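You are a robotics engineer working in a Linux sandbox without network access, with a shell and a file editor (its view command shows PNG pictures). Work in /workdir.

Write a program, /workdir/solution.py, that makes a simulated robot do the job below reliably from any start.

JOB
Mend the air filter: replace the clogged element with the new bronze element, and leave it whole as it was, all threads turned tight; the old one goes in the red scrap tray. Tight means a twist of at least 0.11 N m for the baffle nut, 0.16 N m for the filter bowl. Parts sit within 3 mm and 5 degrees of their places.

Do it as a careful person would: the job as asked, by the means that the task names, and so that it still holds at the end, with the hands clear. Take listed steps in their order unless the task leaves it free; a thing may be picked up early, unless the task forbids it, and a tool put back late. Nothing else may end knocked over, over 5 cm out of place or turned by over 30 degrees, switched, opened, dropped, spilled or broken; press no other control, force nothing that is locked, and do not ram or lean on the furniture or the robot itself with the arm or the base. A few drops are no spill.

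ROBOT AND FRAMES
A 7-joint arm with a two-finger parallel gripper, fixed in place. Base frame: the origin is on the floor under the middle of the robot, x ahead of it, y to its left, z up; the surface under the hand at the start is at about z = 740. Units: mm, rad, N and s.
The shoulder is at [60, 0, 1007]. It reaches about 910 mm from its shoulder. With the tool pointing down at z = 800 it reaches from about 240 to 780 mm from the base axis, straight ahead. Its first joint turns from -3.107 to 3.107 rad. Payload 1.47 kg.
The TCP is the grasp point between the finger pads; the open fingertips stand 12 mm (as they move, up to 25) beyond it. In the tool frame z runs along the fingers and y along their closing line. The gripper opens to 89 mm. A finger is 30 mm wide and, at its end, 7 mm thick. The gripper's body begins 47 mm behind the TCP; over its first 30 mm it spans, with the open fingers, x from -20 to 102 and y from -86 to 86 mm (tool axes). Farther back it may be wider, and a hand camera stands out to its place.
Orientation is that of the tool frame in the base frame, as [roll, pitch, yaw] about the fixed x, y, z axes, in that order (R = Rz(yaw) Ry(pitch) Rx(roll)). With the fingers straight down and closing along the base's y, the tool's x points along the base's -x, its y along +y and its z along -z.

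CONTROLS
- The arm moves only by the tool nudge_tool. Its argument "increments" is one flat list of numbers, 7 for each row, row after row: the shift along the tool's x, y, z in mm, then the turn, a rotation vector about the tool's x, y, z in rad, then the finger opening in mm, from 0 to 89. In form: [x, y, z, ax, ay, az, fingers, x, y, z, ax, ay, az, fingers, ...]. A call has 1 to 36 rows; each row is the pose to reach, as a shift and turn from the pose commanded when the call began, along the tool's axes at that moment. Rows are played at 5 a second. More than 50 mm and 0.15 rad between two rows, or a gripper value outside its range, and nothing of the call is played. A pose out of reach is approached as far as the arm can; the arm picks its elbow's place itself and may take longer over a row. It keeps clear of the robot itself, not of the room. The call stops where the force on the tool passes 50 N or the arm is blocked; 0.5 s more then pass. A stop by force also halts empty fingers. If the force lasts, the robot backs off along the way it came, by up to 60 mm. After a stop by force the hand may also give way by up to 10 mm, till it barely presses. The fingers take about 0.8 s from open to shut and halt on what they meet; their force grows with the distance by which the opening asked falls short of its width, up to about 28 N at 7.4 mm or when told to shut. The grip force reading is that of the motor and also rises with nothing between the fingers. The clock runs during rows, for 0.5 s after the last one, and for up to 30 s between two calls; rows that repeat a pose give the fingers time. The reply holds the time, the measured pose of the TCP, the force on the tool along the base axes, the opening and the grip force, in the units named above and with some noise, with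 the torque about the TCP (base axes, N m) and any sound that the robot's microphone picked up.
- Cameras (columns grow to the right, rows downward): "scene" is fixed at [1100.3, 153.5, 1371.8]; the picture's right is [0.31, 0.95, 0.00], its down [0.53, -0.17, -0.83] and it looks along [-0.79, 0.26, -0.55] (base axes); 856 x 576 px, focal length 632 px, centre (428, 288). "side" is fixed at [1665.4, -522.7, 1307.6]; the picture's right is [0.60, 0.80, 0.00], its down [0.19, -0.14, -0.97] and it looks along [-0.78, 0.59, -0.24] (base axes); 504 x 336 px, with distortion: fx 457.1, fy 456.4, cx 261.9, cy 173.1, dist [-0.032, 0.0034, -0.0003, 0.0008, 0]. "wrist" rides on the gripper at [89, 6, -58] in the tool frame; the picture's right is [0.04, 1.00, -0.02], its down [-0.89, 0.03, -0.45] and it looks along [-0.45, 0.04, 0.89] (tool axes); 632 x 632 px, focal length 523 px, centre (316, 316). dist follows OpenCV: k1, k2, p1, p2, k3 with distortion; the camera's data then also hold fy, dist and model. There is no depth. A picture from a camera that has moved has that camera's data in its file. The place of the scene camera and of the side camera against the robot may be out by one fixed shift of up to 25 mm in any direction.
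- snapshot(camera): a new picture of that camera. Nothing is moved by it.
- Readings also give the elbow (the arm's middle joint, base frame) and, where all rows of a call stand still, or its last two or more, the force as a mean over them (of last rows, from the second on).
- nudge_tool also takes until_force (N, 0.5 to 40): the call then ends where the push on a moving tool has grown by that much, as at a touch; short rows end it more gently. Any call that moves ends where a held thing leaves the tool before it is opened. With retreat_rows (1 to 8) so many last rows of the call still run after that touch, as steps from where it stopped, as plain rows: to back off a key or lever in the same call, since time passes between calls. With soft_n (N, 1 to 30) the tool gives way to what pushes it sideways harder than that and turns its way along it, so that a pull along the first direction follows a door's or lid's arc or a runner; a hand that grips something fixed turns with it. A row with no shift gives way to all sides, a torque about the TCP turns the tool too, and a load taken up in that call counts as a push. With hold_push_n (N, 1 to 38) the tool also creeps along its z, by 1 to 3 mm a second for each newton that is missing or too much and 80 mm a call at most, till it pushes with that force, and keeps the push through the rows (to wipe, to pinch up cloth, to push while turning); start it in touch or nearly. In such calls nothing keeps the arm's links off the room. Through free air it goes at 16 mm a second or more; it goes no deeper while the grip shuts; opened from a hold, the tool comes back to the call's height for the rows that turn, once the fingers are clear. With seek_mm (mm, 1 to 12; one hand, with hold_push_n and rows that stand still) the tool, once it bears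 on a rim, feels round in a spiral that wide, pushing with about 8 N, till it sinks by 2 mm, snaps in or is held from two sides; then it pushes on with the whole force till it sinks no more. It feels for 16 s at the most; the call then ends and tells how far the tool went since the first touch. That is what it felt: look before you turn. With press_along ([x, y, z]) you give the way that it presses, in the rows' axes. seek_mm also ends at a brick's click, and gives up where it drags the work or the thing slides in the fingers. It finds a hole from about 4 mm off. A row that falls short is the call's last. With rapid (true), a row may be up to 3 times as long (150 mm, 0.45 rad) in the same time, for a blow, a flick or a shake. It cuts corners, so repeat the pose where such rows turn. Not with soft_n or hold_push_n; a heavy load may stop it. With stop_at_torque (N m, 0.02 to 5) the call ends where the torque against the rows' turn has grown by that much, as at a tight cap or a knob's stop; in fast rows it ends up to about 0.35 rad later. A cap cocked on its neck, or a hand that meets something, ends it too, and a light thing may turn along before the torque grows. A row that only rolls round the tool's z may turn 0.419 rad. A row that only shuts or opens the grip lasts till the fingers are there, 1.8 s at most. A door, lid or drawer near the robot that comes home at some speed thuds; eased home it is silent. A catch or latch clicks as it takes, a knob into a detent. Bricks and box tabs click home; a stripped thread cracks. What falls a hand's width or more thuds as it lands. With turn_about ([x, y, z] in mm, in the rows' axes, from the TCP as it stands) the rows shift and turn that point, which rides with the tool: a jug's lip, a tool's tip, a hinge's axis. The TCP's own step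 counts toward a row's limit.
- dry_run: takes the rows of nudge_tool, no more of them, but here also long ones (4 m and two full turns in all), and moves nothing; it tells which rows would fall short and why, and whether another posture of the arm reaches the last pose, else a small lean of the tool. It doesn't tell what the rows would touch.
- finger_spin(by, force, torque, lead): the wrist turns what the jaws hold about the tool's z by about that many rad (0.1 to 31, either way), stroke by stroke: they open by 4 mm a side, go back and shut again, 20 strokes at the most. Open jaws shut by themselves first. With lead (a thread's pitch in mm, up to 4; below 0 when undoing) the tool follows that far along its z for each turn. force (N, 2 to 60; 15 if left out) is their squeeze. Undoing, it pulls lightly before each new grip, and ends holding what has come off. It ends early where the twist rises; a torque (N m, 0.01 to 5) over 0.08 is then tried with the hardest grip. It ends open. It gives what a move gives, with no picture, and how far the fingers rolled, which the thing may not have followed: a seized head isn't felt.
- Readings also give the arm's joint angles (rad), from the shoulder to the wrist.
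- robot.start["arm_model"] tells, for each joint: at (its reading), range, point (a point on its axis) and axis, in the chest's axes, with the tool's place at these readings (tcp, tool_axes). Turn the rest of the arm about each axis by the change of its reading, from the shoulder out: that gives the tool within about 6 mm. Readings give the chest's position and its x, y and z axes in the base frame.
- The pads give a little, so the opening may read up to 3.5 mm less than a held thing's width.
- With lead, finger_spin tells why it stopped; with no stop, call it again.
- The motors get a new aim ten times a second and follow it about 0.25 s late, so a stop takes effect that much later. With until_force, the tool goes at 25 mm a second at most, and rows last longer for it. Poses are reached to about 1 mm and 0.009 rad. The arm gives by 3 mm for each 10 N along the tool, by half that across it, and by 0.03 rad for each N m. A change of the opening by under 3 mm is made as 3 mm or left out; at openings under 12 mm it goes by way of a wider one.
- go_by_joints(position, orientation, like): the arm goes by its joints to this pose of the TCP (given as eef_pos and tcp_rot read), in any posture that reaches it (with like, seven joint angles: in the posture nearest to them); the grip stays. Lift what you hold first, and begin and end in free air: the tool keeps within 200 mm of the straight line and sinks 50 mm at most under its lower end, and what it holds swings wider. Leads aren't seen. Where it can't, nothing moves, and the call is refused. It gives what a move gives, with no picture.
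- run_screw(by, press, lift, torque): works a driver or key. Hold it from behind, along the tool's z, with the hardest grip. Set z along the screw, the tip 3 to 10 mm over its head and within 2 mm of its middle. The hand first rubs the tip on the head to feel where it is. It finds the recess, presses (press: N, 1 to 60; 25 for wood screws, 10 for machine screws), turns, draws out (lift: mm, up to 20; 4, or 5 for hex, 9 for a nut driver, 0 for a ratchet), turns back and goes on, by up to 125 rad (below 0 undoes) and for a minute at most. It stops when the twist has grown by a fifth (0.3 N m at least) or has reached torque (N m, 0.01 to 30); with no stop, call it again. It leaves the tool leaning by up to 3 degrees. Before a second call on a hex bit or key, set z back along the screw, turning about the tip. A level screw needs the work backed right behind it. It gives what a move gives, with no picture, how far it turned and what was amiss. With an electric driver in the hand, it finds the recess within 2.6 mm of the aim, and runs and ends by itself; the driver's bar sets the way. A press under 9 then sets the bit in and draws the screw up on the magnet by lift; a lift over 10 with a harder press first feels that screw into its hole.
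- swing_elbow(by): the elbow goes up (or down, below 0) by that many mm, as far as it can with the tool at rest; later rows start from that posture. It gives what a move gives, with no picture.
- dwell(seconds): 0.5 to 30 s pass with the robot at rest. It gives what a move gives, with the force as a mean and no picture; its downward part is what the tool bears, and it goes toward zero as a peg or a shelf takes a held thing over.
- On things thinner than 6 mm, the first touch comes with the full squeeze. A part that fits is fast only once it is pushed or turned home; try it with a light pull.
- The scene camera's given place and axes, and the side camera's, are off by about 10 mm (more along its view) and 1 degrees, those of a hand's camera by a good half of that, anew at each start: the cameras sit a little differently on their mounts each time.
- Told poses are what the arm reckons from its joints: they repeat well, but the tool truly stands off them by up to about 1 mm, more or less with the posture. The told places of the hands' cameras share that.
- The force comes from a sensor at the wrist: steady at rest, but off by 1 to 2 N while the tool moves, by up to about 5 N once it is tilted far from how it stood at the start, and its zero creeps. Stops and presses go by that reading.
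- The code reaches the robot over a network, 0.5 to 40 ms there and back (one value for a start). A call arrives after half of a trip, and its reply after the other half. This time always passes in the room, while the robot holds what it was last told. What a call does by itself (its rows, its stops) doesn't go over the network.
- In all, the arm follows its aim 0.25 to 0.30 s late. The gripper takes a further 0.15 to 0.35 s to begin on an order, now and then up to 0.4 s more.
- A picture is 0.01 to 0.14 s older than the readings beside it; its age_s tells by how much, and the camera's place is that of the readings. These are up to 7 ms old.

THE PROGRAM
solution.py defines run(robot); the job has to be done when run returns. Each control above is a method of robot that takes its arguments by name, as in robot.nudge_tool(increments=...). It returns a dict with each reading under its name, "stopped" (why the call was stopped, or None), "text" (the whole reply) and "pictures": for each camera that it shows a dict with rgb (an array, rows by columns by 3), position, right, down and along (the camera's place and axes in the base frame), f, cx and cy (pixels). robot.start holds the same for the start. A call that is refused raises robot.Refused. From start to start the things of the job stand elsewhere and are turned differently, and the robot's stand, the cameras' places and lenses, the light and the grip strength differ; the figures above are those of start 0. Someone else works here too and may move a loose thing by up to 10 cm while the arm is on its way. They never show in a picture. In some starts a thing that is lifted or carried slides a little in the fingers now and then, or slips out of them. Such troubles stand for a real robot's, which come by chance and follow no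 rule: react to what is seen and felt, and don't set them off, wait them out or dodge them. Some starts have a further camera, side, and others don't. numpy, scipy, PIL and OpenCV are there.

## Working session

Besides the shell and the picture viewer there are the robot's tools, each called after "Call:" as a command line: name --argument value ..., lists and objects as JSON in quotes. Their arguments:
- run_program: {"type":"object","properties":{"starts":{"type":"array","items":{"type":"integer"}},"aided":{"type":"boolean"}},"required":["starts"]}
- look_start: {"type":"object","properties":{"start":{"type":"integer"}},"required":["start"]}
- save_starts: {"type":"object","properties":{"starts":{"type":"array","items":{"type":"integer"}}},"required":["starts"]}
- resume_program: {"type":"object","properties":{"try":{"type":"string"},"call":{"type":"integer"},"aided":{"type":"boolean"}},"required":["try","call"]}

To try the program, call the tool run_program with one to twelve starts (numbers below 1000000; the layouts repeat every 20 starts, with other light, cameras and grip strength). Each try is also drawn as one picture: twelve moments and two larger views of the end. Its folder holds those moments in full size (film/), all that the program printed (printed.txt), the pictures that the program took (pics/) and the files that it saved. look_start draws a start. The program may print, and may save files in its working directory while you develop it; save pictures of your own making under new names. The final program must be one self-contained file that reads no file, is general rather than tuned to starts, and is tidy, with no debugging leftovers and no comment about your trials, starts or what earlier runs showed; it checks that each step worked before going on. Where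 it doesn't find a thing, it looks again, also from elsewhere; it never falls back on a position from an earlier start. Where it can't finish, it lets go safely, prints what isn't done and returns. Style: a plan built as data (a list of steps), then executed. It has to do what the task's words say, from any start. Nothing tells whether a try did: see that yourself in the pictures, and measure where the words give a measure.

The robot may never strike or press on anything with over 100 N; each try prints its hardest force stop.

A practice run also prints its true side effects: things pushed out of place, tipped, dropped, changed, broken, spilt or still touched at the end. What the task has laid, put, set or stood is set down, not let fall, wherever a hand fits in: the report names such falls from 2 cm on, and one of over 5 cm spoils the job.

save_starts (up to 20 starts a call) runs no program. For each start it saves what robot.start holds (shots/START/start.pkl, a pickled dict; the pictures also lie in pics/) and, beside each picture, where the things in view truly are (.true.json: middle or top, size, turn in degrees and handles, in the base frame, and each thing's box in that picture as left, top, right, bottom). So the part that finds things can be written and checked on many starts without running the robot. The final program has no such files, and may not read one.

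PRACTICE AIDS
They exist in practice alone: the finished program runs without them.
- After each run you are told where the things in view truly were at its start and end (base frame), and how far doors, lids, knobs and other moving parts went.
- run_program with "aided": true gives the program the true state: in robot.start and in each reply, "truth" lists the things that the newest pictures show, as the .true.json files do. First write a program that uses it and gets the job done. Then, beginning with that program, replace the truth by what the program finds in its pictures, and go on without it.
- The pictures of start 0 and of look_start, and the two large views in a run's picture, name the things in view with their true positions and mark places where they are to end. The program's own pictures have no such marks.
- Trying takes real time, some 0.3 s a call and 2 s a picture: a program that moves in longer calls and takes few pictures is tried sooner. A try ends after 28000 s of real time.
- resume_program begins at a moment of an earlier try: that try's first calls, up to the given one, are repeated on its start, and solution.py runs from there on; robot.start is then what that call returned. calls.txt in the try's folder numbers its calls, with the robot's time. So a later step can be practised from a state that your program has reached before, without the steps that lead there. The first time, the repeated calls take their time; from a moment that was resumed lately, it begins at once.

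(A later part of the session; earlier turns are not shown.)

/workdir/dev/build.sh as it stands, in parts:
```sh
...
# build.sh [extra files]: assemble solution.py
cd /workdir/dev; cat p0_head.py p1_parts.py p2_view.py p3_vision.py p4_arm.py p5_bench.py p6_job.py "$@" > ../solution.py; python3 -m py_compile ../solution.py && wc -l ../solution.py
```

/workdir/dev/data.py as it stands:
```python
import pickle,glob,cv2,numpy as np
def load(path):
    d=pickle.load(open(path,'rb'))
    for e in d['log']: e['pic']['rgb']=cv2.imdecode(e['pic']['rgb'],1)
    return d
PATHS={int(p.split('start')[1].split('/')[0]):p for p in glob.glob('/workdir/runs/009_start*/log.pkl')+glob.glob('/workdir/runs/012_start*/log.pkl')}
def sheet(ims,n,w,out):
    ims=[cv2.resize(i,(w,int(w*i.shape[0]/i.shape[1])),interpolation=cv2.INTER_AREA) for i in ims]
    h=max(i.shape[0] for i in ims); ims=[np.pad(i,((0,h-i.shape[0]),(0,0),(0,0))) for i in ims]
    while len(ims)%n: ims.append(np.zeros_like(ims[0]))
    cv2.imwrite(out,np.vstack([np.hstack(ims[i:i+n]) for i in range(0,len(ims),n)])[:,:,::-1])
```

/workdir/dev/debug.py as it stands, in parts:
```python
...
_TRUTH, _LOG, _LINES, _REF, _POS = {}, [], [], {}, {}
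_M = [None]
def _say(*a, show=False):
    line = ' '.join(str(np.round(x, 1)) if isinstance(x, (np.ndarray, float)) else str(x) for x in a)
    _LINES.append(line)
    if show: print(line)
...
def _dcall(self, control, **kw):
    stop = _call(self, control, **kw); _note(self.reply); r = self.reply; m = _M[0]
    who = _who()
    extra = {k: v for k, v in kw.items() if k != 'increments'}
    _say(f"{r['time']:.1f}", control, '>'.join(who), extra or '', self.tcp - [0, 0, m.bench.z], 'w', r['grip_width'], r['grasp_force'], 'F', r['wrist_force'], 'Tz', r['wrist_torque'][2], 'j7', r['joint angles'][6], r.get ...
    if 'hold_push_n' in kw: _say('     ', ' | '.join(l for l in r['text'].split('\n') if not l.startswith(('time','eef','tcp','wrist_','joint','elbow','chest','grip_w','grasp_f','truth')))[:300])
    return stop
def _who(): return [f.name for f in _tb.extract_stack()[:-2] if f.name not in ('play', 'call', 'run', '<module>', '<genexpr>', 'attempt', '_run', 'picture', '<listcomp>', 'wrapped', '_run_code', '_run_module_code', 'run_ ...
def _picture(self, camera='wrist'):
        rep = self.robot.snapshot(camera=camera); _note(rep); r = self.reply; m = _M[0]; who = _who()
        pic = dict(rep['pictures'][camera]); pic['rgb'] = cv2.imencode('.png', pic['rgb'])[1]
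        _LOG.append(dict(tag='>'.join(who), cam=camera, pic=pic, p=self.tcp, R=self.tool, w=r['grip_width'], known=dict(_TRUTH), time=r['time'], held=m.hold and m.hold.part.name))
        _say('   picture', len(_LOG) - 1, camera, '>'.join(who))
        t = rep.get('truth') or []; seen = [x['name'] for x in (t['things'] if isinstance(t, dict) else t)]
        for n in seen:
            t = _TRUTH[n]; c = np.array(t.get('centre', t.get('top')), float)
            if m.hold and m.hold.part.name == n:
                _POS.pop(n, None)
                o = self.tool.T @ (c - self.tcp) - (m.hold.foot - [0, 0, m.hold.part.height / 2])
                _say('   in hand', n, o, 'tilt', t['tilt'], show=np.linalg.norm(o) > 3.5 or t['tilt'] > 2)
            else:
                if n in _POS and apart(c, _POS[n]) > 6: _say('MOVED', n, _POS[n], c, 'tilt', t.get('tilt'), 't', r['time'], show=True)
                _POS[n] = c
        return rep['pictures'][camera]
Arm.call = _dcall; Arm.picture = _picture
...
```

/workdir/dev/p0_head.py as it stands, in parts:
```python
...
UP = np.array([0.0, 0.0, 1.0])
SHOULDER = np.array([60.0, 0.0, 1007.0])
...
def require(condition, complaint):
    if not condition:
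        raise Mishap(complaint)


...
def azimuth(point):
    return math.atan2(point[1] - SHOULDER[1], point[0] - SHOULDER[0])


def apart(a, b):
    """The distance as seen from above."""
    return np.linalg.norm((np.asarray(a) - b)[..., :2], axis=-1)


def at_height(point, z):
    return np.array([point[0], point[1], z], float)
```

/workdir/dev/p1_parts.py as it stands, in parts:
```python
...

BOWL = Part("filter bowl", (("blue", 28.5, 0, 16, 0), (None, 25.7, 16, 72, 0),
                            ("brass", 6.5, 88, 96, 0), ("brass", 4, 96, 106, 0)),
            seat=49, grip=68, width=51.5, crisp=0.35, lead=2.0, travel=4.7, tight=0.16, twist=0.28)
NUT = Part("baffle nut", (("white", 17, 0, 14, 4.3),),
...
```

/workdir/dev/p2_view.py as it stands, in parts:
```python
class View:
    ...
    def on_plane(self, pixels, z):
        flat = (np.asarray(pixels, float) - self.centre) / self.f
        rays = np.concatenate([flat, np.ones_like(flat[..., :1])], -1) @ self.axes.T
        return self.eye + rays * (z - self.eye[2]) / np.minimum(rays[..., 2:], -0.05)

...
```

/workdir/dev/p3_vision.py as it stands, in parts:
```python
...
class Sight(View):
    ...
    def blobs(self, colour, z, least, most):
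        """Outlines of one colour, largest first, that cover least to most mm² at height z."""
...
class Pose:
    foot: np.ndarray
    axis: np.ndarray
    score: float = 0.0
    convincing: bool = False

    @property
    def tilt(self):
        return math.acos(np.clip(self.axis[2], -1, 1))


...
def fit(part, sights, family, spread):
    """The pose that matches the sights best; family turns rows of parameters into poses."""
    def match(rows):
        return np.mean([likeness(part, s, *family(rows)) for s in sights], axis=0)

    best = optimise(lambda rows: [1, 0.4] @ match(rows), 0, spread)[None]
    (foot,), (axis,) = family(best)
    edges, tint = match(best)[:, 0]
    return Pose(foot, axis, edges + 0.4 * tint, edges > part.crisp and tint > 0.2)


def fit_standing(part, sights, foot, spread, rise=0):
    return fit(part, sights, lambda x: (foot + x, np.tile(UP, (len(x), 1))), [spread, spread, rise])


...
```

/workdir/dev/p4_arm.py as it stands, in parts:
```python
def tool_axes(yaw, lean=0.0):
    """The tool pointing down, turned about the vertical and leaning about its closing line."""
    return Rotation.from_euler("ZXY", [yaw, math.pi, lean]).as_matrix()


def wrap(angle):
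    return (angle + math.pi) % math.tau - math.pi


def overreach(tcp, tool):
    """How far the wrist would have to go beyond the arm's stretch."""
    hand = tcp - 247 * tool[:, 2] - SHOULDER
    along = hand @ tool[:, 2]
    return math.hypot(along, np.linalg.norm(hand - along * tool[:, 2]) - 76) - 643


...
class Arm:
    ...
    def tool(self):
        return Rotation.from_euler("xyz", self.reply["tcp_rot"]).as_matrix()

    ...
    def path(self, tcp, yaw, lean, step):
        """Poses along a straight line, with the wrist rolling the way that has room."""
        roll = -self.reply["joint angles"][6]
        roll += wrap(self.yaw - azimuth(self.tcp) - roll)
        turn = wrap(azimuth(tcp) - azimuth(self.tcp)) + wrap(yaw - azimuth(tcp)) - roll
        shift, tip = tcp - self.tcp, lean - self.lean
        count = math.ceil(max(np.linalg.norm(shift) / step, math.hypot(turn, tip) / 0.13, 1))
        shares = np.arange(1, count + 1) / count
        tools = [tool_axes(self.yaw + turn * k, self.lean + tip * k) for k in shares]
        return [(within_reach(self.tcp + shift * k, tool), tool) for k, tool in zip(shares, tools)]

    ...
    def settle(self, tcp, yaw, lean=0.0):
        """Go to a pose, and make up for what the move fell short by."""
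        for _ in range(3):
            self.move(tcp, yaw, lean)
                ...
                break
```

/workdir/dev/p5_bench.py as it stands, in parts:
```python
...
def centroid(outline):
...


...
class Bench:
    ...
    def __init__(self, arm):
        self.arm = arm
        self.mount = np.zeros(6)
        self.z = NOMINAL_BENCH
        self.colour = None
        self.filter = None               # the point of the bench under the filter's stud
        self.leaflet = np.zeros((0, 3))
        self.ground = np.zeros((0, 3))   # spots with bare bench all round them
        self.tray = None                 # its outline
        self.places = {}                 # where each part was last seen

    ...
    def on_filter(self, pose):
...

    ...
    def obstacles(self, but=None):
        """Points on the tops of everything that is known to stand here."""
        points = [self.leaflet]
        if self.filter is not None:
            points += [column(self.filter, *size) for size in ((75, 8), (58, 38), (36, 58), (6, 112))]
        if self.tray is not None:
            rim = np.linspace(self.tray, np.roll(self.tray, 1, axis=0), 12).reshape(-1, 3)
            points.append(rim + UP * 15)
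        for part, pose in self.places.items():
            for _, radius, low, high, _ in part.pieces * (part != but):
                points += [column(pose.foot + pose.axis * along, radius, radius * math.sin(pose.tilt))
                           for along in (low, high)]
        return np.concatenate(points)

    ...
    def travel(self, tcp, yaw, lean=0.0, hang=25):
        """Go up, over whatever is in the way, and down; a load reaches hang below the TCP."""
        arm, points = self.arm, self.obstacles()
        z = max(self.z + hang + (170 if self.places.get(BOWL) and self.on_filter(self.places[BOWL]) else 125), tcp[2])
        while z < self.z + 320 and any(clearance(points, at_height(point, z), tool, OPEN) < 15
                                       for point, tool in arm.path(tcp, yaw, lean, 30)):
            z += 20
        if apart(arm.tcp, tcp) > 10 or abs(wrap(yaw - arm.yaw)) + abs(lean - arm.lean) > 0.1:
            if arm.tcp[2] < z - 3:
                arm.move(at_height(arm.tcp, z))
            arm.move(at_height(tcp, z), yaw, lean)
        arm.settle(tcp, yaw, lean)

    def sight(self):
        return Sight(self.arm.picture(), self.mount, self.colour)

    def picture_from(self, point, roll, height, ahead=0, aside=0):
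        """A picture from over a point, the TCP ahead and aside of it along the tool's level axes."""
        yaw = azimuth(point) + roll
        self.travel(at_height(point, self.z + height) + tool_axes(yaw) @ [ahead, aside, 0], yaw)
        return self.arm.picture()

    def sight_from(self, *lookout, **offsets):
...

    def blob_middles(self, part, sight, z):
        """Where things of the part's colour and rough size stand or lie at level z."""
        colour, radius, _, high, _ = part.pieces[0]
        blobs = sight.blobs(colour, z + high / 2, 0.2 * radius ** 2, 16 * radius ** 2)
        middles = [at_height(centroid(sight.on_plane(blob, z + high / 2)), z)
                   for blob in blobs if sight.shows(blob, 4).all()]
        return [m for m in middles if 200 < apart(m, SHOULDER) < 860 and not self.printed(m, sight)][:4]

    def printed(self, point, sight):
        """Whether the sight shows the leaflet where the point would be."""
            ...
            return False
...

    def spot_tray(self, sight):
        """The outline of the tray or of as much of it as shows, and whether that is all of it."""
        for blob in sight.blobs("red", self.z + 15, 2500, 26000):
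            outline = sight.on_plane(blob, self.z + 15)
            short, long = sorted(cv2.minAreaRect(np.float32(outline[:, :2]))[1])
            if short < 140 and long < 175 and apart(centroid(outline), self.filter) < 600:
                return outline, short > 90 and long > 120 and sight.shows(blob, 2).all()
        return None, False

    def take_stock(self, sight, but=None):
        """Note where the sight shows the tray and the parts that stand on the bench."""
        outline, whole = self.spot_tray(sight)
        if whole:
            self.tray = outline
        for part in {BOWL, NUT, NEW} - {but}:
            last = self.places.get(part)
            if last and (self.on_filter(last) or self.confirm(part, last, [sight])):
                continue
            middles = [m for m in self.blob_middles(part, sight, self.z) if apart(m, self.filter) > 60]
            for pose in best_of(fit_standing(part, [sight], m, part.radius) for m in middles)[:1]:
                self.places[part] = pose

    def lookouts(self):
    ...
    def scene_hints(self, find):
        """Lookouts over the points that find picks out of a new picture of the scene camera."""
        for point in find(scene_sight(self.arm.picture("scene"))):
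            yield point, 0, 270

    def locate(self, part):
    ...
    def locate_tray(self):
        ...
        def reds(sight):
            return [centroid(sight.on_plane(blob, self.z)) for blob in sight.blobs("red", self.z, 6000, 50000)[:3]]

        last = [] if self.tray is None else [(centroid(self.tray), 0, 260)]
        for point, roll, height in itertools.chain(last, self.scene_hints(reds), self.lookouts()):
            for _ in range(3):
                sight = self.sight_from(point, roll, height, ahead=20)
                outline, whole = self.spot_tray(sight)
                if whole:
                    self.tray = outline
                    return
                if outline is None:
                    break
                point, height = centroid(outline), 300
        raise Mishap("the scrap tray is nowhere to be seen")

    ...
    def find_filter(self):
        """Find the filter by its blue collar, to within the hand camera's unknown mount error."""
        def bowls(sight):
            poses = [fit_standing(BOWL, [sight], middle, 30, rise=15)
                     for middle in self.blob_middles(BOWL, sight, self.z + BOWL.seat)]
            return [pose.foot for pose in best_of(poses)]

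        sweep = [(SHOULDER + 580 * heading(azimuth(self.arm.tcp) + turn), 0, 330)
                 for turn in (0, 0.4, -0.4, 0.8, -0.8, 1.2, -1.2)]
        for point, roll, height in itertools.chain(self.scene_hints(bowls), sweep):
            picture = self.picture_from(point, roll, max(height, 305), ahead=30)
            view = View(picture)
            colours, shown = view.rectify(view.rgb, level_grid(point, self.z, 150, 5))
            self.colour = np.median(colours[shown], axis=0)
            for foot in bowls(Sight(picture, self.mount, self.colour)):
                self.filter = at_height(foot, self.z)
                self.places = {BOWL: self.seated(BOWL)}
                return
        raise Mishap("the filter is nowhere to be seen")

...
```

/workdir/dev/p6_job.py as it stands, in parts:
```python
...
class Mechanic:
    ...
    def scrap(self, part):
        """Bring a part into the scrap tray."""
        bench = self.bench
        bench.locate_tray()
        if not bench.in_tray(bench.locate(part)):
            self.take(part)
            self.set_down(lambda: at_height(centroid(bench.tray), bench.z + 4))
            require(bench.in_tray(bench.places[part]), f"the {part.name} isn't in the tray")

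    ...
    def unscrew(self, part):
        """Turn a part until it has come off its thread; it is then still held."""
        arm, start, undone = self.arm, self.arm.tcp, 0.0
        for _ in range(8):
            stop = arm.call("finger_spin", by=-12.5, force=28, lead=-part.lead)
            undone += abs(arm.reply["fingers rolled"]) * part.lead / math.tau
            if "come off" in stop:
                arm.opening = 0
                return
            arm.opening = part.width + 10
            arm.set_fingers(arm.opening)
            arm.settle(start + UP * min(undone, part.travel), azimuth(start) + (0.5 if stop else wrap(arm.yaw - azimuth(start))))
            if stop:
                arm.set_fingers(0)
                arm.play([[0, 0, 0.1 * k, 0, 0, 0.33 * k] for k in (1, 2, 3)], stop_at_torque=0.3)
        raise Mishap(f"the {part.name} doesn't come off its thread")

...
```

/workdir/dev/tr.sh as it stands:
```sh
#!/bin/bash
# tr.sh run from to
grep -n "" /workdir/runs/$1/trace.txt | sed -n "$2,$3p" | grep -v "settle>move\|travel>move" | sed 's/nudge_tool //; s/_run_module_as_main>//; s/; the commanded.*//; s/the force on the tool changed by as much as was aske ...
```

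```bash
cd /workdir/dev; python3 - <<'E'
s=open('p1_parts.py').read()
s=s.replace('''(("blue", 28.5, 0, 16, 0), (None, 25.7, 16, 72, 0),
                            ("brass", 6.5, 88, 96, 0), ("brass", 4, 96, 106, 0))''','''(("blue", 28.6, 0, 18, 0), (None, 25.7, 18, 72, 0),
                            ("brass", 5.9, 92, 98, 0), ("brass", 3.4, 98, 106, 0))''').replace("seat=49","seat=48.5").replace("crisp=0.35","crisp=0.42")
open('p1_parts.py','w').write(s)

s=open('p4_arm.py').read()
a=s.index('        roll = -self.reply'); b=s.index('        shift, tip =')
s=s[:a]+'''        turn = wrap(yaw - self.yaw)
        last_joint = self.reply["joint angles"][6] + wrap(azimuth(tcp) - azimuth(self.tcp)) - turn
        turn += last_joint - wrap(last_joint)
'''+s[b:]
open('p4_arm.py','w').write(s)

s=open('p3_vision.py').read()
s=s.replace('''    score: float = 0.0
    convincing: bool = False
''','''    score: float = 0.0
    outlined: bool = False    # its edges show
    convincing: bool = False  # and so does its colour
''').replace("edges + 0.4 * tint, edges > part.crisp and tint > 0.2)","edges + 0.4 * tint, edges > part.crisp, edges > part.crisp and tint > 0.2)")
open('p3_vision.py','w').write(s)

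s=open('p5_bench.py').read()
s=s.replace('''        z = max(self.z + hang + (170 if self.places.get(BOWL) and self.on_filter(self.places[BOWL]) else 125), tcp[2])
''','''        tallest = points[len(self.leaflet):, 2].max(initial=self.z)
        z = max(tallest + 14 + hang, tcp[2], min(arm.tcp[2], self.z + 310))
''')
s=s.replace('''        yaw = azimuth(point) + roll
        self.travel(at_height(point, self.z + height) + tool_axes(yaw) @ [ahead, aside, 0], yaw)
''','''        for yaw in azimuth(point) + np.array([roll, math.copysign(max(abs(roll), 1.6), roll)]):
            tcp = at_height(point, self.z + height) + tool_axes(yaw) @ [ahead, aside, 0]
            if overreach(tcp, tool_axes(yaw)) < 25:
                break
        self.travel(tcp, yaw)
''').replace('''        """A picture from over a point, the TCP ahead and aside of it along the tool's level axes."""''','''        """A picture from over a point, the TCP ahead and aside of it along the tool's level axes.

        Where that is out of reach the camera is turned to the side, whence it sees farther out.
        """''')
a=s.index('    def spot_tray'); b=s.index('    def take_stock')
s=s[:a]+'''    def spot_tray(self, sight):
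        """The corners of the tray or of as much of it as shows, and whether that is all of it."""
        for blob in sight.blobs("red", self.z + 15, 2500, 22000):
            outline = np.float32(sight.on_plane(blob, self.z + 15)[:, :2])
            box = cv2.minAreaRect(outline)
            short, long = sorted(box[1])
            corners = np.array([at_height(corner, self.z + 15) for corner in cv2.boxPoints(box)])
            if short < 135 and long < 170 and self.nearby(corners.mean(0)):
                return corners, short > 95 and long > 123 and cv2.contourArea(outline) > 0.8 * short * long
        return None, False

'''+s[b:]
s=s.replace('''        return [m for m in middles if 200 < apart(m, SHOULDER) < 860 and not self.printed(m, sight)][:4]
''','''        return [m for m in middles if self.nearby(m) and not self.printed(m, sight)][:5]

    def nearby(self, point):
        return 200 < apart(point, SHOULDER) < 860 and (self.filter is None or apart(point, self.filter) < 560)
''')
s=s.replace("            yield point, 0, 270\n","            yield point, 0, 305\n")
s=s.replace('''        last = self.places.get(part)
        lookouts = itertools.chain(
            [(last.foot, 0, 215), (last.foot, 0, 310)] if last else [],
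            self.scene_hints(lambda sight: self.blob_middles(part, sight, self.z)), self.lookouts())
        ruled_out = []
        for lookout in lookouts:
''','''        def likely(sight):
            poses = [fit_as(part, [sight], middle, part.radius) for middle in self.blob_middles(part, sight, self.z)
                     for fit_as in (fit_standing, fit_lying)]
            return [pose.foot for pose in sorted(poses, key=lambda pose: -pose.score)[:3:2]]

        last, ruled_out = self.places.get(part), []
        known = [(last.foot, 0, 215), (last.foot, 0, 305)] if last else []
        for lookout in itertools.chain(known, self.scene_hints(likely), self.lookouts()):
''')
s=s.replace('''            return [centroid(sight.on_plane(blob, self.z)) for blob in sight.blobs("red", self.z, 6000, 50000)[:3]]

        last = [] if self.tray is None else [(centroid(self.tray), 0, 260)]
        for point, roll, height in itertools.chain(last, self.scene_hints(reds), self.lookouts()):
            for _ in range(3):
                sight = self.sight_from(point, roll, height, ahead=20)
                outline, whole = self.spot_tray(sight)
                if whole:
                    self.tray = outline
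                    return
                if outline is None:
                    break
                point, height = centroid(outline), 300
''','''            middles = [centroid(sight.on_plane(blob, self.z)) for blob in sight.blobs("red", self.z, 6000, 40000)]
            return [middle for middle in middles if self.nearby(middle)][:3]

        known = [] if self.tray is None else [(self.tray.mean(0), 0, 240)]
        for point, roll, height in itertools.chain(known, self.scene_hints(reds), self.lookouts()):
            for _ in range(3):
                corners, whole = self.spot_tray(self.sight_from(point, roll, height, ahead=50))
                if whole:
                    self.tray = corners
                    return
                if corners is None:
                    break
                point, height = corners.mean(0), 305
''')
s=s.replace('''        outline, whole = self.spot_tray(sight)
        if whole:
            self.tray = outline''','''        corners, whole = self.spot_tray(sight)
        if whole:
            self.tray = corners''').replace("self.tray = None                 # its outline","self.tray = None                 # its corners")
s=s.replace("np.roll(self.tray, 1, axis=0), 12)","np.roll(self.tray, 1, axis=0), 14)")
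s=s.replace("self.picture_from(point, roll, max(height, 305), ahead=30)","self.picture_from(point, roll, height, ahead=30)")
open('p5_bench.py','w').write(s)

s=open('p6_job.py').read()
s=s.replace("centroid(bench.tray)","bench.tray.mean(0)")
s=s.replace('''        arm.settle(tcp, yaw, lean)
        if fitted and part.lead:''','''        arm.settle(tcp, yaw, lean)
        if not fitted:
            seen = fit_standing(part, [bench.sight()], pose.foot, 6)
            require(seen.outlined and apart(seen.foot, pose.foot) < 3, f"the {part.name} isn't between the fingers")
        if fitted and part.lead:''')
s=s.replace('''            arm.settle(start + UP * min(undone, part.travel), azimuth(start) + (0.5 if stop else wrap(arm.yaw - azimuth(start))))''','''            arm.settle(start + UP * min(undone, part.travel), azimuth(start) if stop else arm.yaw)''')
open('p6_job.py','w').write(s)

s=open('debug.py').read()
s=s.replace('''    return stop
def _who''','''    _watch(self, r)
    return stop
def _watch(self, rep):
    m = _M[0]; r = self.reply
    t = rep.get('truth') or []
    for t in (t['things'] if isinstance(t, dict) else t):
        n = t['name']; c = np.array(t.get('centre', t.get('top')), float)
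        if m.hold and m.hold.part.name == n:
            _POS.pop(n, None)
            if 'pictures' not in rep or not rep['pictures']: continue
            o = self.tool.T @ (c - self.tcp) - (m.hold.foot - np.array([-math.sin(m.hold.lean), 0, math.cos(m.hold.lean)]) * m.hold.part.height / 2)
            _say('   in hand', n, o, 'tilt', t['tilt'], 't', r['time'], show=np.linalg.norm(o) > 3.5 or t['tilt'] > 2)
        elif rep.get('pictures'):
            if n in _POS and apart(c, _POS[n]) > 6: _say('MOVED', n, _POS[n], c, 'tilt', t.get('tilt'), 't', r['time'], 'tcp', self.tcp, show=True)
            _POS[n] = c
def _who''')
a=s.index("        t = rep.get('truth') or []; seen"); b=s.index("        return rep['pictures'][camera]")
s=s[:a]+"        _watch(self, rep)\n"+s[b:]
s=s.replace("'_run_code',","'_run_code', '_run_module_as_main',")
open('debug.py','w').write(s)
E
./build.sh debug.py
```

```text
1096 ../solution.py
```

Call:
run_program --starts '[121,123,125,128,131,135,136,137,138,139]' --aided true

```text
start 121: the program ran to its end; ended at 855 s after 281 calls; force stops 0; side effects: none; picture: runs/015_start121/film.png
truly, at the start (base frame, mm): bronze element middle [260.0, 496.0, 766.0], turned 6.0 degrees; baffle nut middle [108.0, 443.0, 855.0], turned -107.0 degrees; filter bowl middle [108.0, 443.0, 847.0], turned -3.0 degrees; clogged element middle [108.0, 443.0, 824.0], turned -3.0 degrees; red scrap tray top [313.0, 372.0, 749.0], turned -91.0 degrees; scrap tray middle [313.0, 372.0, 760.0], turned -91.0 degrees; filter leaflet middle [344.0, 734.0, 878.0], turned -14.0 degrees
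truly, at the end (base frame, mm): bronze element middle [109.0, 444.0, 824.0], turned 7.0 degrees; baffle nut middle [108.0, 443.0, 852.0], turned -122.0 degrees; filter bowl middle [108.0, 443.0, 847.0], turned 7.0 degrees; clogged element middle [311.0, 368.0, 770.0], turned -65.0 degrees; red scrap tray top [313.0, 372.0, 749.0], turned -91.0 degrees; scrap tray middle [313.0, 372.0, 760.0], turned -91.0 degrees; filter leaflet middle [344.0, 734.0, 878.0], turned -14.0 degrees
MOVED filter bowl [-54. 445. 798.] [-46. 542. 798.] tilt 0 t 697.9 tcp [-52.6 445.  883.7]
Trying to screw the filter bowl on tight: the filter bowl isn't where it was.
The filter is mended.
filter err [1.3 0.2] z err 0.6 time 855.3 pics 49

start 123: the program ran to its end; ended at 900 s after 334 calls; force stops 0; side effects: none; picture: runs/015_start123/film.png
truly, at the start (base frame, mm): bronze element middle [23.0, 556.0, 765.0], turned 81.0 degrees; baffle nut middle [-11.0, 471.0, 851.0], turned 15.0 degrees; filter bowl middle [-11.0, 471.0, 846.0], turned -80.0 degrees; clogged element middle [-11.0, 471.0, 823.0], turned 15.0 degrees; red scrap tray top [226.0, 494.0, 748.0], turned 96.0 degrees; filter leaflet middle [-69.0, 734.0, 876.0], turned 25.0 degrees
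truly, at the end (base frame, mm): bronze element middle [-11.0, 471.0, 823.0], turned 87.0 degrees; baffle nut middle [-11.0, 471.0, 851.0], turned 8.0 degrees; filter bowl middle [-142.0, 352.0, 771.0], turned 9.0 degrees; clogged element middle [224.0, 489.0, 769.0], turned -58.0 degrees; red scrap tray top [226.0, 494.0, 748.0], turned 96.0 degrees
   in hand filter bowl [-13.3  -0.4  18.5] tilt 41 t 729.1
Trying to screw the filter bowl on tight: the filter bowl doesn't go on.
   in hand filter bowl [-14.6  -0.2  16.7] tilt 47 t 739.5
Freeing the hand: nothing bears the filter bowl.
   in hand filter bowl [-14.5  -0.1  16.9] tilt 47 t 750.7
Freeing the hand: nothing bears the filter bowl.
   in hand filter bowl [-14.3  -0.2  16.8] tilt 47 t 760.6
Freeing the hand: nothing bears the filter bowl.
   in hand filter bowl [-14.2  -0.   16.6] tilt 47 t 769.0
   in hand filter bowl [-15.2   0.4  16.5] tilt 47 t 774.8
   in hand filter bowl [-15.2  -0.4  17.1] tilt 46 t 780.3
   in hand filter bowl [-14.7   0.3  16.6] tilt 47 t 784.9
   in hand filter bowl [-14.9  -0.1  16.9] tilt 47 t 792.6
   in hand filter bowl [-14.7  -0.4  16.5] tilt 47 t 796.4
   in hand filter bowl [-14.7   0.   16.3] tilt 47 t 802.0
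   in hand filter bowl [-14.7   0.1  16.7] tilt 47 t 809.8
   in hand filter bowl [-14.7   0.   17.2] tilt 48 t 813.2
   in hand filter bowl [-13.9   0.   18.1] tilt 45 t 818.9
Trying to screw the filter bowl on tight: the arm stopped: stopped in row 12: the arm was blocked (arm near the robot's body); the commanded pose is now the measured one.
   in hand filter bowl [-14.5  -0.5  17.7] tilt 45 t 826.7
Freeing the hand: the filter bowl doesn't stand where it was put.
Trying to screw the filter bowl on tight: the filter bowl isn't between the fingers.
Trying to screw the filter bowl on tight: the filter bowl isn't between the fingers.
Not done: screw the filter bowl on tight; see that the clogged element is still in the tray; take the hand clear
filter err [ 0.5 -0.4] z err -0.1 time 899.7 pics 64

start 125: the program ran to its end; ended at 936 s after 273 calls; force stops 0; side effects: none; picture: runs/015_start125/film.png
truly, at the start (base frame, mm): bronze element middle [408.0, -256.0, 751.0], turned -7.0 degrees; baffle nut middle [461.0, -35.0, 837.0], turned -76.0 degrees; filter bowl middle [461.0, -35.0, 831.0], turned -76.0 degrees; clogged element middle [461.0, -35.0, 809.0], turned -76.0 degrees; red scrap tray top [591.0, -314.0, 734.0], turned 119.0 degrees
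truly, at the end (base frame, mm): bronze element middle [462.0, -35.0, 809.0], turned 26.0 degrees; baffle nut middle [461.0, -35.0, 837.0], turned -89.0 degrees; filter bowl middle [461.0, -35.0, 831.0], turned -71.0 degrees; clogged element middle [586.0, -311.0, 755.0], turned -56.0 degrees; red scrap tray top [591.0, -314.0, 734.0], turned 119.0 degrees; scrap tray middle [591.0, -314.0, 745.0], turned 119.0 degrees; yellow hose plug middle [751.0, -605.0, 738.0], turned 22.0 degrees; filter leaflet middle [761.0, 21.0, 863.0], turned -67.0 degrees; blue hose plug middle [681.0, -655.0, 738.0], turned 40.0 degrees
Trying to seat the bronze element: the arm stopped: stopped in row 4: the held thing left the tool; the commanded pose is now the measured one.
The filter is mended.
filter err [ 0.4 -0.5] z err 0.3 time 935.8 pics 47

start 128: the program ran to its end; ended at 710 s after 200 calls; force stops 0; side effects: none; picture: runs/015_start128/film.png
truly, at the start (base frame, mm): bronze element middle [426.0, -129.0, 763.0], turned 30.0 degrees; baffle nut middle [436.0, 28.0, 850.0], turned 71.0 degrees; filter bowl middle [436.0, 28.0, 845.0], turned -151.0 degrees; clogged element middle [436.0, 28.0, 821.0], turned -77.0 degrees; red scrap tray top [393.0, -308.0, 746.0], turned -67.0 degrees; scrap tray middle [393.0, -308.0, 757.0], turned -67.0 degrees
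truly, at the end (base frame, mm): bronze element middle [442.0, -184.0, 756.0], turned 10.0 degrees; baffle nut middle [556.0, -81.0, 749.0], turned -120.0 degrees; filter bowl middle [533.0, 157.0, 795.0], turned -121.0 degrees; clogged element middle [389.0, -304.0, 767.0], turned -64.0 degrees; red scrap tray top [393.0, -308.0, 746.0], turned -67.0 degrees; scrap tray middle [393.0, -308.0, 757.0], turned -67.0 degrees; filter leaflet middle [749.0, 15.0, 875.0], turned -85.0 degrees
   in hand baffle nut [-1.1 -0.4 -4.2] tilt 0 t 566.1
Trying to seat the bronze element: the arm stopped: stopped in row 5: the held thing left the tool; the commanded pose is now the measured one.
Trying to seat the bronze element: the bronze element isn't between the fingers.
Trying to seat the bronze element: the bronze element isn't between the fingers.
Trying to seat the bronze element: the bronze element isn't between the fingers.
Not done: seat the bronze element; screw the baffle nut on tight; screw the filter bowl on tight; see that the clogged element is still in the tray; take the hand clear
filter err [0.7 0.9] z err 0.7 time 709.5 pics 36

start 131: the program ran to its end; ended at 1032 s after 265 calls; force stops 0; side effects: none; picture: runs/015_start131/film.png
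truly, at the start (base frame, mm): bronze element middle [654.0, 233.0, 762.0], turned 105.0 degrees; baffle nut middle [296.0, 420.0, 850.0], turned 158.0 degrees; filter bowl middle [296.0, 420.0, 844.0], turned -119.0 degrees; clogged element middle [296.0, 420.0, 820.0], turned -6.0 degrees; red scrap tray top [551.0, 482.0, 745.0], turned 170.0 degrees
truly, at the end (base frame, mm): bronze element middle [295.0, 420.0, 820.0], turned 144.0 degrees; baffle nut middle [296.0, 420.0, 848.0], turned -33.0 degrees; filter bowl middle [296.0, 420.0, 842.0], turned -112.0 degrees; clogged element middle [555.0, 479.0, 766.0], turned 0.0 degrees; red scrap tray top [551.0, 482.0, 745.0], turned 170.0 degrees; scrap tray middle [551.0, 482.0, 756.0], turned 170.0 degrees; filter leaflet middle [445.0, 712.0, 874.0], turned 5.0 degrees
Trying to unscrew the baffle nut and lay it aside: the baffle nut doesn't stand where it was put.
The filter is mended.
filter err [-1.4  0.3] z err 0.5 time 1031.8 pics 43

start 135: the program ran to its end; ended at 1194 s after 264 calls; force stops 0; side effects: none; picture: runs/015_start135/film.png
truly, at the start (base frame, mm): bronze element middle [325.0, 548.0, 755.0], turned 4.0 degrees; baffle nut middle [146.0, 520.0, 841.0], turned 2.0 degrees; filter bowl middle [146.0, 520.0, 837.0], turned -172.0 degrees; clogged element middle [146.0, 520.0, 813.0], turned 2.0 degrees; red scrap tray top [349.0, 453.0, 738.0], turned -169.0 degrees
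truly, at the end (base frame, mm): bronze element middle [146.0, 521.0, 813.0], turned -26.0 degrees; baffle nut middle [146.0, 520.0, 841.0], turned -15.0 degrees; filter bowl middle [146.0, 520.0, 836.0], turned -99.0 degrees; clogged element middle [347.0, 449.0, 759.0], turned 14.0 degrees; red scrap tray top [349.0, 453.0, 738.0], turned -169.0 degrees; scrap tray middle [349.0, 453.0, 749.0], turned -169.0 degrees; filter leaflet middle [155.0, 747.0, 867.0], turned 17.0 degrees
The filter is mended.
filter err [-1.7 -0.2] z err 0.6 time 1193.8 pics 42

start 136: the program ran to its end; ended at 886 s after 259 calls; force stops 0; side effects: none; picture: runs/015_start136/film.png
truly, at the start (base frame, mm): bronze element middle [506.0, 467.0, 764.0], turned -21.0 degrees; baffle nut middle [111.0, 465.0, 852.0], turned 151.0 degrees; filter bowl middle [111.0, 465.0, 846.0], turned -95.0 degrees; clogged element middle [111.0, 465.0, 822.0], turned -1.0 degrees; red scrap tray top [359.0, 541.0, 747.0], turned -106.0 degrees
truly, at the end (base frame, mm): bronze element middle [110.0, 465.0, 822.0], turned 16.0 degrees; baffle nut middle [111.0, 465.0, 850.0], turned -16.0 degrees; filter bowl middle [111.0, 465.0, 844.0], turned -87.0 degrees; clogged element middle [356.0, 537.0, 768.0], turned -81.0 degrees; red scrap tray top [359.0, 541.0, 747.0], turned -106.0 degrees; scrap tray middle [359.0, 541.0, 758.0], turned -106.0 degrees; filter leaflet middle [189.0, 778.0, 876.0], turned -3.0 degrees
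The filter is mended.
filter err [-0.6 -0.2] z err 0.6 time 885.7 pics 45

start 137: the program ran to its end; ended at 851 s after 247 calls; force stops 0; side effects: none; picture: runs/015_start137/film.png
truly, at the start (base frame, mm): bronze element middle [161.0, 364.0, 767.0], turned 115.0 degrees; baffle nut middle [100.0, 472.0, 853.0], turned 96.0 degrees; filter bowl middle [100.0, 472.0, 848.0], turned 101.0 degrees; clogged element middle [100.0, 472.0, 825.0], turned 7.0 degrees; red scrap tray top [253.0, 431.0, 750.0], turned 100.0 degrees; scrap tray middle [253.0, 431.0, 761.0], turned 100.0 degrees
truly, at the end (base frame, mm): bronze element middle [99.0, 471.0, 825.0], turned -155.0 degrees; baffle nut middle [100.0, 472.0, 853.0], turned -96.0 degrees; filter bowl middle [100.0, 472.0, 847.0], turned -76.0 degrees; clogged element middle [250.0, 427.0, 771.0], turned -46.0 degrees; red scrap tray top [253.0, 431.0, 750.0], turned 100.0 degrees; scrap tray middle [253.0, 431.0, 761.0], turned 100.0 degrees; filter leaflet middle [288.0, 749.0, 878.0], turned 8.0 degrees
The filter is mended.
filter err [-0.2 -0.5] z err 0.0 time 850.9 pics 42

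start 138: the program ran to its end; ended at 1339 s after 580 calls; force stops 0; side effects: none; picture: runs/015_start138/film.png
truly, at the start (base frame, mm): bronze element middle [375.0, 338.0, 759.0], turned 174.0 degrees; baffle nut middle [67.0, 458.0, 845.0], turned 5.0 degrees; filter bowl middle [67.0, 458.0, 840.0], turned 74.0 degrees; clogged element middle [67.0, 458.0, 817.0], turned 5.0 degrees; red scrap tray top [229.0, 440.0, 742.0], turned -7.0 degrees
truly, at the end (base frame, mm): bronze element middle [67.0, 459.0, 817.0], turned -133.0 degrees; baffle nut middle [67.0, 458.0, 845.0], turned -1.0 degrees; filter bowl middle [67.0, 458.0, 839.0], turned -103.0 degrees; clogged element middle [228.0, 436.0, 763.0], turned -10.0 degrees; red scrap tray top [229.0, 440.0, 742.0], turned -7.0 degrees; scrap tray middle [229.0, 440.0, 753.0], turned -7.0 degrees; filter leaflet middle [65.0, 675.0, 871.0], turned 11.0 degrees
Trying to unscrew the baffle nut and lay it aside: row 1 steps farther than a row can; nothing moved.
Freeing the hand: row 1 steps farther than a row can; nothing moved.
Freeing the hand: row 1 steps farther than a row can; nothing moved.
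Freeing the hand: row 1 steps farther than a row can; nothing moved.
Trying to unscrew the baffle nut and lay it aside: the baffle nut is nowhere to be seen.
Freeing the hand: row 1 steps farther than a row can; nothing moved.
Freeing the hand: row 1 steps farther than a row can; nothing moved.
Freeing the hand: row 1 steps farther than a row can; nothing moved.
Trying to unscrew the baffle nut and lay it aside: the baffle nut is nowhere to be seen.
The filter is mended.
filter err [ 0.9 -0.1] z err 0.5 time 1339.2 pics 117

start 139: the program ran to its end; ended at 1041 s after 280 calls; force stops 0; side effects: none; picture: runs/015_start139/film.png
truly, at the start (base frame, mm): bronze element middle [563.0, 392.0, 756.0], turned 51.0 degrees; baffle nut middle [177.0, 461.0, 844.0], turned -3.0 degrees; filter bowl middle [177.0, 461.0, 837.0], turned -12.0 degrees; clogged element middle [177.0, 461.0, 814.0], turned -12.0 degrees; red scrap tray top [431.0, 491.0, 739.0], turned -117.0 degrees; scrap tray middle [431.0, 491.0, 750.0], turned -117.0 degrees
truly, at the end (base frame, mm): bronze element middle [178.0, 461.0, 814.0], turned 89.0 degrees; baffle nut middle [177.0, 461.0, 842.0], turned -71.0 degrees; filter bowl middle [177.0, 461.0, 837.0], turned 17.0 degrees; clogged element middle [429.0, 487.0, 760.0], turned -81.0 degrees; red scrap tray top [431.0, 491.0, 739.0], turned -117.0 degrees; scrap tray middle [431.0, 491.0, 750.0], turned -117.0 degrees; filter leaflet middle [425.0, 756.0, 868.0], turned -12.0 degrees
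Trying to unscrew the baffle nut and lay it aside: the arm stopped: stopped in row 7: the held thing left the tool; the commanded pose is now the measured one.
The filter is mended.
filter err [ 0.9 -1.2] z err 0.3 time 1041.3 pics 47
```

```bash
cd /workdir
for s in 123 125 128 139; do echo "== $s"; n=$(grep -n "left the tool\|tilt 41" runs/015_start$s/trace.txt | head -1 | cut -d: -f1); grep -n "" runs/015_start$s/trace.txt | sed -n "$((n-8)),$((n+12))p" | grep -v "False \[" | sed 's/nudge_tool //; s/; the commanded.*//; s/until_force/uf/' | cut -c1-190; done
```

```text
== 123
276:721.1 mount>take>set_fingers  [-122.9  347.5   90.6] w 52.0 21.9 F [-0.9, 0.1, 0.2] Tz 0.0 j7 0.2  
277:722.9 mount>take>move {'uf': 25} [-123.   346.8  110.5] w 52.0 22.2 F [-0.9, 0.1, -0.5] Tz 0.0 j7 0.2  
278:724.2 carry_to>travel>move  [-122.3  347.4  196.2] w 52.0 22.0 F [-0.5, 0.1, -0.4] Tz 0.0 j7 0.2  
279:726.2 carry_to>travel>move  [ -9.8 469.3 195.9] w 50.8 19.8 F [-1.2, -2.6, 0.7] Tz 0.0 j7 0.1  
280:727.2 travel>settle>move  [ -9.9 471.1 195.7] w 50.8 19.9 F [0.1, -2.9, 0.8] Tz 0.0 j7 0.1  
281:728.1 travel>settle>move  [-11.8 470.9 196.3] w 50.8 19.9 F [-0.1, -0.8, 0.9] Tz 0.0 j7 0.1  
282:729.1 travel>settle>move  [-10.3 470.1 195.7] w 50.8 19.3 F [-0.9, 0.2, -0.4] Tz 0.0 j7 0.1  
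283:   picture 37 wrist mount>lower_onto_filter
284:   in hand filter bowl [-13.3  -0.4  18.5] tilt 41 t 729.1
285:730.2 mount>lower_onto_filter>move {'uf': 4} [-10.3 470.1 194.1] w 50.8 20.0 F [-1.0, 0.1, -0.3] Tz 0.0 j7 0.1  stopped in row 2: the force on the tool changed by as much as was asked
286:735.6 mount>lower_onto_filter {'hold_push_n': 6, 'seek_mm': 5} [ -8.8 467.3 173.8] w 50.4 19.4 F [-0.7, 0.1, -0.6] Tz 0.0 j7 0.0  stopped in row 10: it sank and bears again, or is held f
287:      mean force: [-0.79, -1.46, 3.23] | the tool went since the first touch: [1.4, -3.2, -12.7] | stopped in row 10: it sank and bears again, or is held from two sides
288:736.6 carry_to>travel>move  [ -9.1 467.3 197.3] w 50.4 20.0 F [-0.8, 0.3, -0.5] Tz 0.0 j7 0.0  
289:738.5 carry_to>travel>move  [-123.1  346.7  199. ] w 50.4 19.0 F [-0.8, 0.1, -0.5] Tz 0.0 j7 0.2  
290:739.5 travel>settle>move  [-123.3  346.7  197.7] w 50.4 19.8 F [-1.0, 0.1, -0.3] Tz 0.0 j7 0.2  
291:   picture 38 wrist withdraw>park>set_down
292:   in hand filter bowl [-14.6  -0.2  16.7] tilt 47 t 739.5
293:745.2 park>set_down>move {'uf': 5} [-122.8  347.5   89. ] w 50.4 19.8 F [-0.9, 0.6, 1.5] Tz 0.0 j7 0.2  
294:746.4 park>set_down>move {'uf': 3} [-122.8  347.4   89. ] w 50.4 19.4 F [-1.1, 0.6, 1.6] Tz 0.0 j7 0.2  
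295:747.2 park>set_down>move {'uf': 3} [-122.8  347.4   89. ] w 50.4 19.3 F [-1.0, 0.8, 1.8] Tz 0.0 j7 0.2  
296:748.8 travel>settle>move  [-122.7  347.   197.4] w 50.4 19.6 F [-1.0, 0.1, -0.3] Tz 0.0 j7 0.2  
== 125
186:506.8 take>settle>move  [ 408.  -255.5   89.1] w 52.8 0.0 F [-0.2, -0.2, -0.1] Tz 0.0 j7 0.0  
187:509.6 mount>take>move {'uf': 8} [ 407.5 -256.6   43.8] w 52.8 0.0 F [-0.2, -0.4, 0.0] Tz 0.0 j7 -0.0  
188:510.6 take>settle>move  [ 407.6 -256.6   44. ] w 52.8 0.1 F [-0.2, -0.3, 0.0] Tz 0.0 j7 -0.0  
189:   picture 24 wrist mount>take
190:   fit bronze element 1 [ 408.  -256.1  730.3] tilt 0 score 1.09 True [ 0.  -0.1  0.3]
191:512.2 mount>take>set_fingers  [ 407.6 -256.6   43.9] w 28.3 27.9 F [-0.3, -0.4, 0.0] Tz 0.0 j7 -0.0  
192:514.0 mount>take>move {'uf': 25} [ 408.3 -256.7   64.5] w 28.3 28.1 F [-0.3, -0.4, -1.0] Tz 0.0 j7 0.0  
193:515.5 carry_to>travel>move  [ 407.6 -257.   172. ] w 28.3 28.1 F [-0.1, -0.4, -0.9] Tz 0.0 j7 0.1  
194:516.7 carry_to>travel>move  [ 429.1 -169.6  172.7] w 0.0 17.3 F [-0.1, -0.3, 0.0] Tz 0.0 j7 0.1  stopped in row 4: the held thing left the tool
195:518.1 withdraw>let_go>set_fingers  [ 429.  -169.5  172.3] w 48.7 0.0 F [-0.2, -0.4, -0.1] Tz 0.0 j7 0.1  
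196:519.9 withdraw>let_go>move  [ 429.2 -169.   242.5] w 48.7 0.1 F [0.0, -0.3, -0.3] Tz 0.0 j7 0.2  
197:521.4 withdraw>move  [ 429.1 -169.1  260.4] w 88.8 0.0 F [-0.1, -0.3, -0.1] Tz 0.0 j7 0.2  
198:522.6 locate>travel>move  [ 456.2 -182.6  260.4] w 88.8 0.1 F [-0.2, -0.2, 0.1] Tz 0.0 j7 0.0  
199:523.8 travel>settle>move  [ 456.  -182.3  214.6] w 88.8 0.0 F [-0.1, -0.1, 0.1] Tz 0.0 j7 0.0  
200:   picture 25 wrist mount>locate
205:   fit bronze element 1 [ 417.9 -222.5  730.3] tilt 0 score 1.11 True [-0.1 -0.5  0.3]
== 128
193:632.7 mount>take>move {'uf': 8} [ 426.9 -129.3   44.5] w 52.8 0.1 F [0.3, -0.4, 0.3] Tz -0.0 j7 0.5  
194:633.6 take>settle>move  [ 426.4 -129.1   43.2] w 52.8 0.0 F [0.3, -0.4, 0.6] Tz 0.0 j7 0.5  
195:634.5 take>settle>move  [ 427.8 -129.    44.3] w 52.8 0.2 F [0.3, -0.3, 0.3] Tz -0.0 j7 0.5  
196:635.5 take>settle>move  [ 426.6 -129.2   44.3] w 52.8 0.0 F [0.2, -0.6, 0.4] Tz -0.0 j7 0.5  
197:   picture 24 wrist mount>take
198:   fit bronze element 1 [ 426.9 -129.1  742.7] tilt 0 score 1.16 True [ 0.9 -0.1  0.7]
199:637.0 mount>take>set_fingers  [ 426.5 -129.2   44.2] w 29.2 26.2 F [0.2, -0.6, 0.4] Tz -0.0 j7 0.5  
200:638.7 mount>take>move {'uf': 25} [ 426.  -129.5   64.1] w 28.8 26.6 F [0.3, -0.3, -0.7] Tz -0.0 j7 0.5  
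201:640.0 carry_to>travel>move  [ 426.  -129.6  172. ] w 0.0 21.4 F [-0.1, -0.1, -0.1] Tz -0.0 j7 0.6  stopped in row 5: the held thing left the tool
202:641.5 withdraw>let_go>set_fingers  [ 425.8 -129.7  172. ] w 48.8 0.1 F [0.0, -0.5, 0.3] Tz -0.0 j7 0.6  
203:643.3 withdraw>let_go>move  [ 425.4 -129.6  241.8] w 48.8 0.0 F [0.3, -0.3, 0.2] Tz -0.0 j7 0.6  
204:644.2 withdraw>move  [ 425.7 -130.   260.1] w 88.8 0.0 F [0.2, -0.4, 0.5] Tz -0.0 j7 0.6  
205:645.8 locate>travel>move  [ 454.1 -139.2  260.4] w 88.8 0.1 F [0.2, -0.3, 0.3] Tz -0.0 j7 0.1  
206:646.9 travel>settle>move  [ 454.4 -139.9  214.2] w 88.8 0.1 F [0.4, -0.5, 0.3] Tz -0.0 j7 0.0  
207:647.8 travel>settle>move  [ 454.8 -138.9  215.6] w 88.8 0.0 F [0.1, -0.4, 0.5] Tz -0.0 j7 0.0  
208:648.8 travel>settle>move  [ 454.2 -140.2  214.6] w 88.8 0.0 F [0.1, -0.5, 0.3] Tz -0.0 j7 0.0  
209:   picture 25 wrist mount>locate
== 139
127:485.2 finger_spin set_aside>take>unscrew {'by': -12.5, 'force': 28, 'lead': -1.25} [178.3 460.2 137.2] w 34.3 23.7 F [0.1, 0.5, -0.3] Tz -0.0 j7 -2.7 -3.3 it has come off its thread and 
128:487.0 set_aside>take>move {'uf': 25} [178.4 460.3 157.3] w 34.3 23.6 F [0.8, 0.6, 0.1] Tz 0.0 j7 -2.6  
129:492.2 carry_to>travel>move  [266.3 528.  157.1] w 34.3 24.3 F [0.5, 0.7, -0.3] Tz -0.0 j7 -0.2  
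130:494.9 carry_to>travel>move  [306.1 557.6 157.3] w 34.0 24.0 F [0.6, 0.4, -0.2] Tz 0.0 j7 0.9  
131:495.9 travel>settle>move  [306.1 558.6 156.3] w 34.0 23.3 F [0.4, 0.4, 0.1] Tz -0.0 j7 0.9  
132:   picture 17 wrist set_aside>park>set_down
133:   in hand baffle nut [ 0.8 -0.6 -2.4] tilt 0 t 495.9
135:498.8 park>set_down>move {'uf': 5} [306.1 558.6 104.6] w 0.0 17.6 F [0.9, 0.1, 0.3] Tz -0.0 j7 0.9  stopped in row 7: the held thing left the tool
136:500.3 withdraw>let_go>set_fingers  [306.  558.5 104.3] w 53.7 0.0 F [0.7, 0.3, 0.1] Tz -0.0 j7 0.9  
137:502.1 withdraw>let_go>move  [306.6 558.8 174.7] w 53.7 0.1 F [0.4, 1.0, 0.0] Tz -0.0 j7 0.9  
138:503.4 withdraw>move  [306.6 558.2 259.7] w 88.8 0.0 F [0.4, 0.5, -0.3] Tz -0.0 j7 0.9  
139:506.4 locate>travel>move  [317.8 586.9 259.9] w 88.8 0.0 F [0.3, 0.2, 0.0] Tz -0.0 j7 -0.2  
140:507.5 travel>settle>move  [317.8 585.6 215.3] w 88.8 0.0 F [0.2, 0.3, -0.4] Tz -0.0 j7 -0.3  
141:   picture 18 wrist set_aside>locate
143:   fit baffle nut 1 [302.7 558.1 735.3] tilt 0 score 1.04 True [-0.3 -0.9  0.3]
145:509.2 locate_tray>travel>move  [317.9 585.3 240.2] w 88.8 0.0 F [-0.3, 0.8, -0.1] Tz -0.0 j7 -0.3  
146:511.1 locate_tray>travel>move  [466.9 532.2 239.1] w 88.8 0.1 F [0.7, 0.7, 0.0] Tz -0.0 j7 -0.2  
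147:512.1 travel>settle>move  [466.8 532.2 240.3] w 88.8 0.1 F [0.6, 0.5, -0.1] Tz -0.0 j7 -0.2  
```

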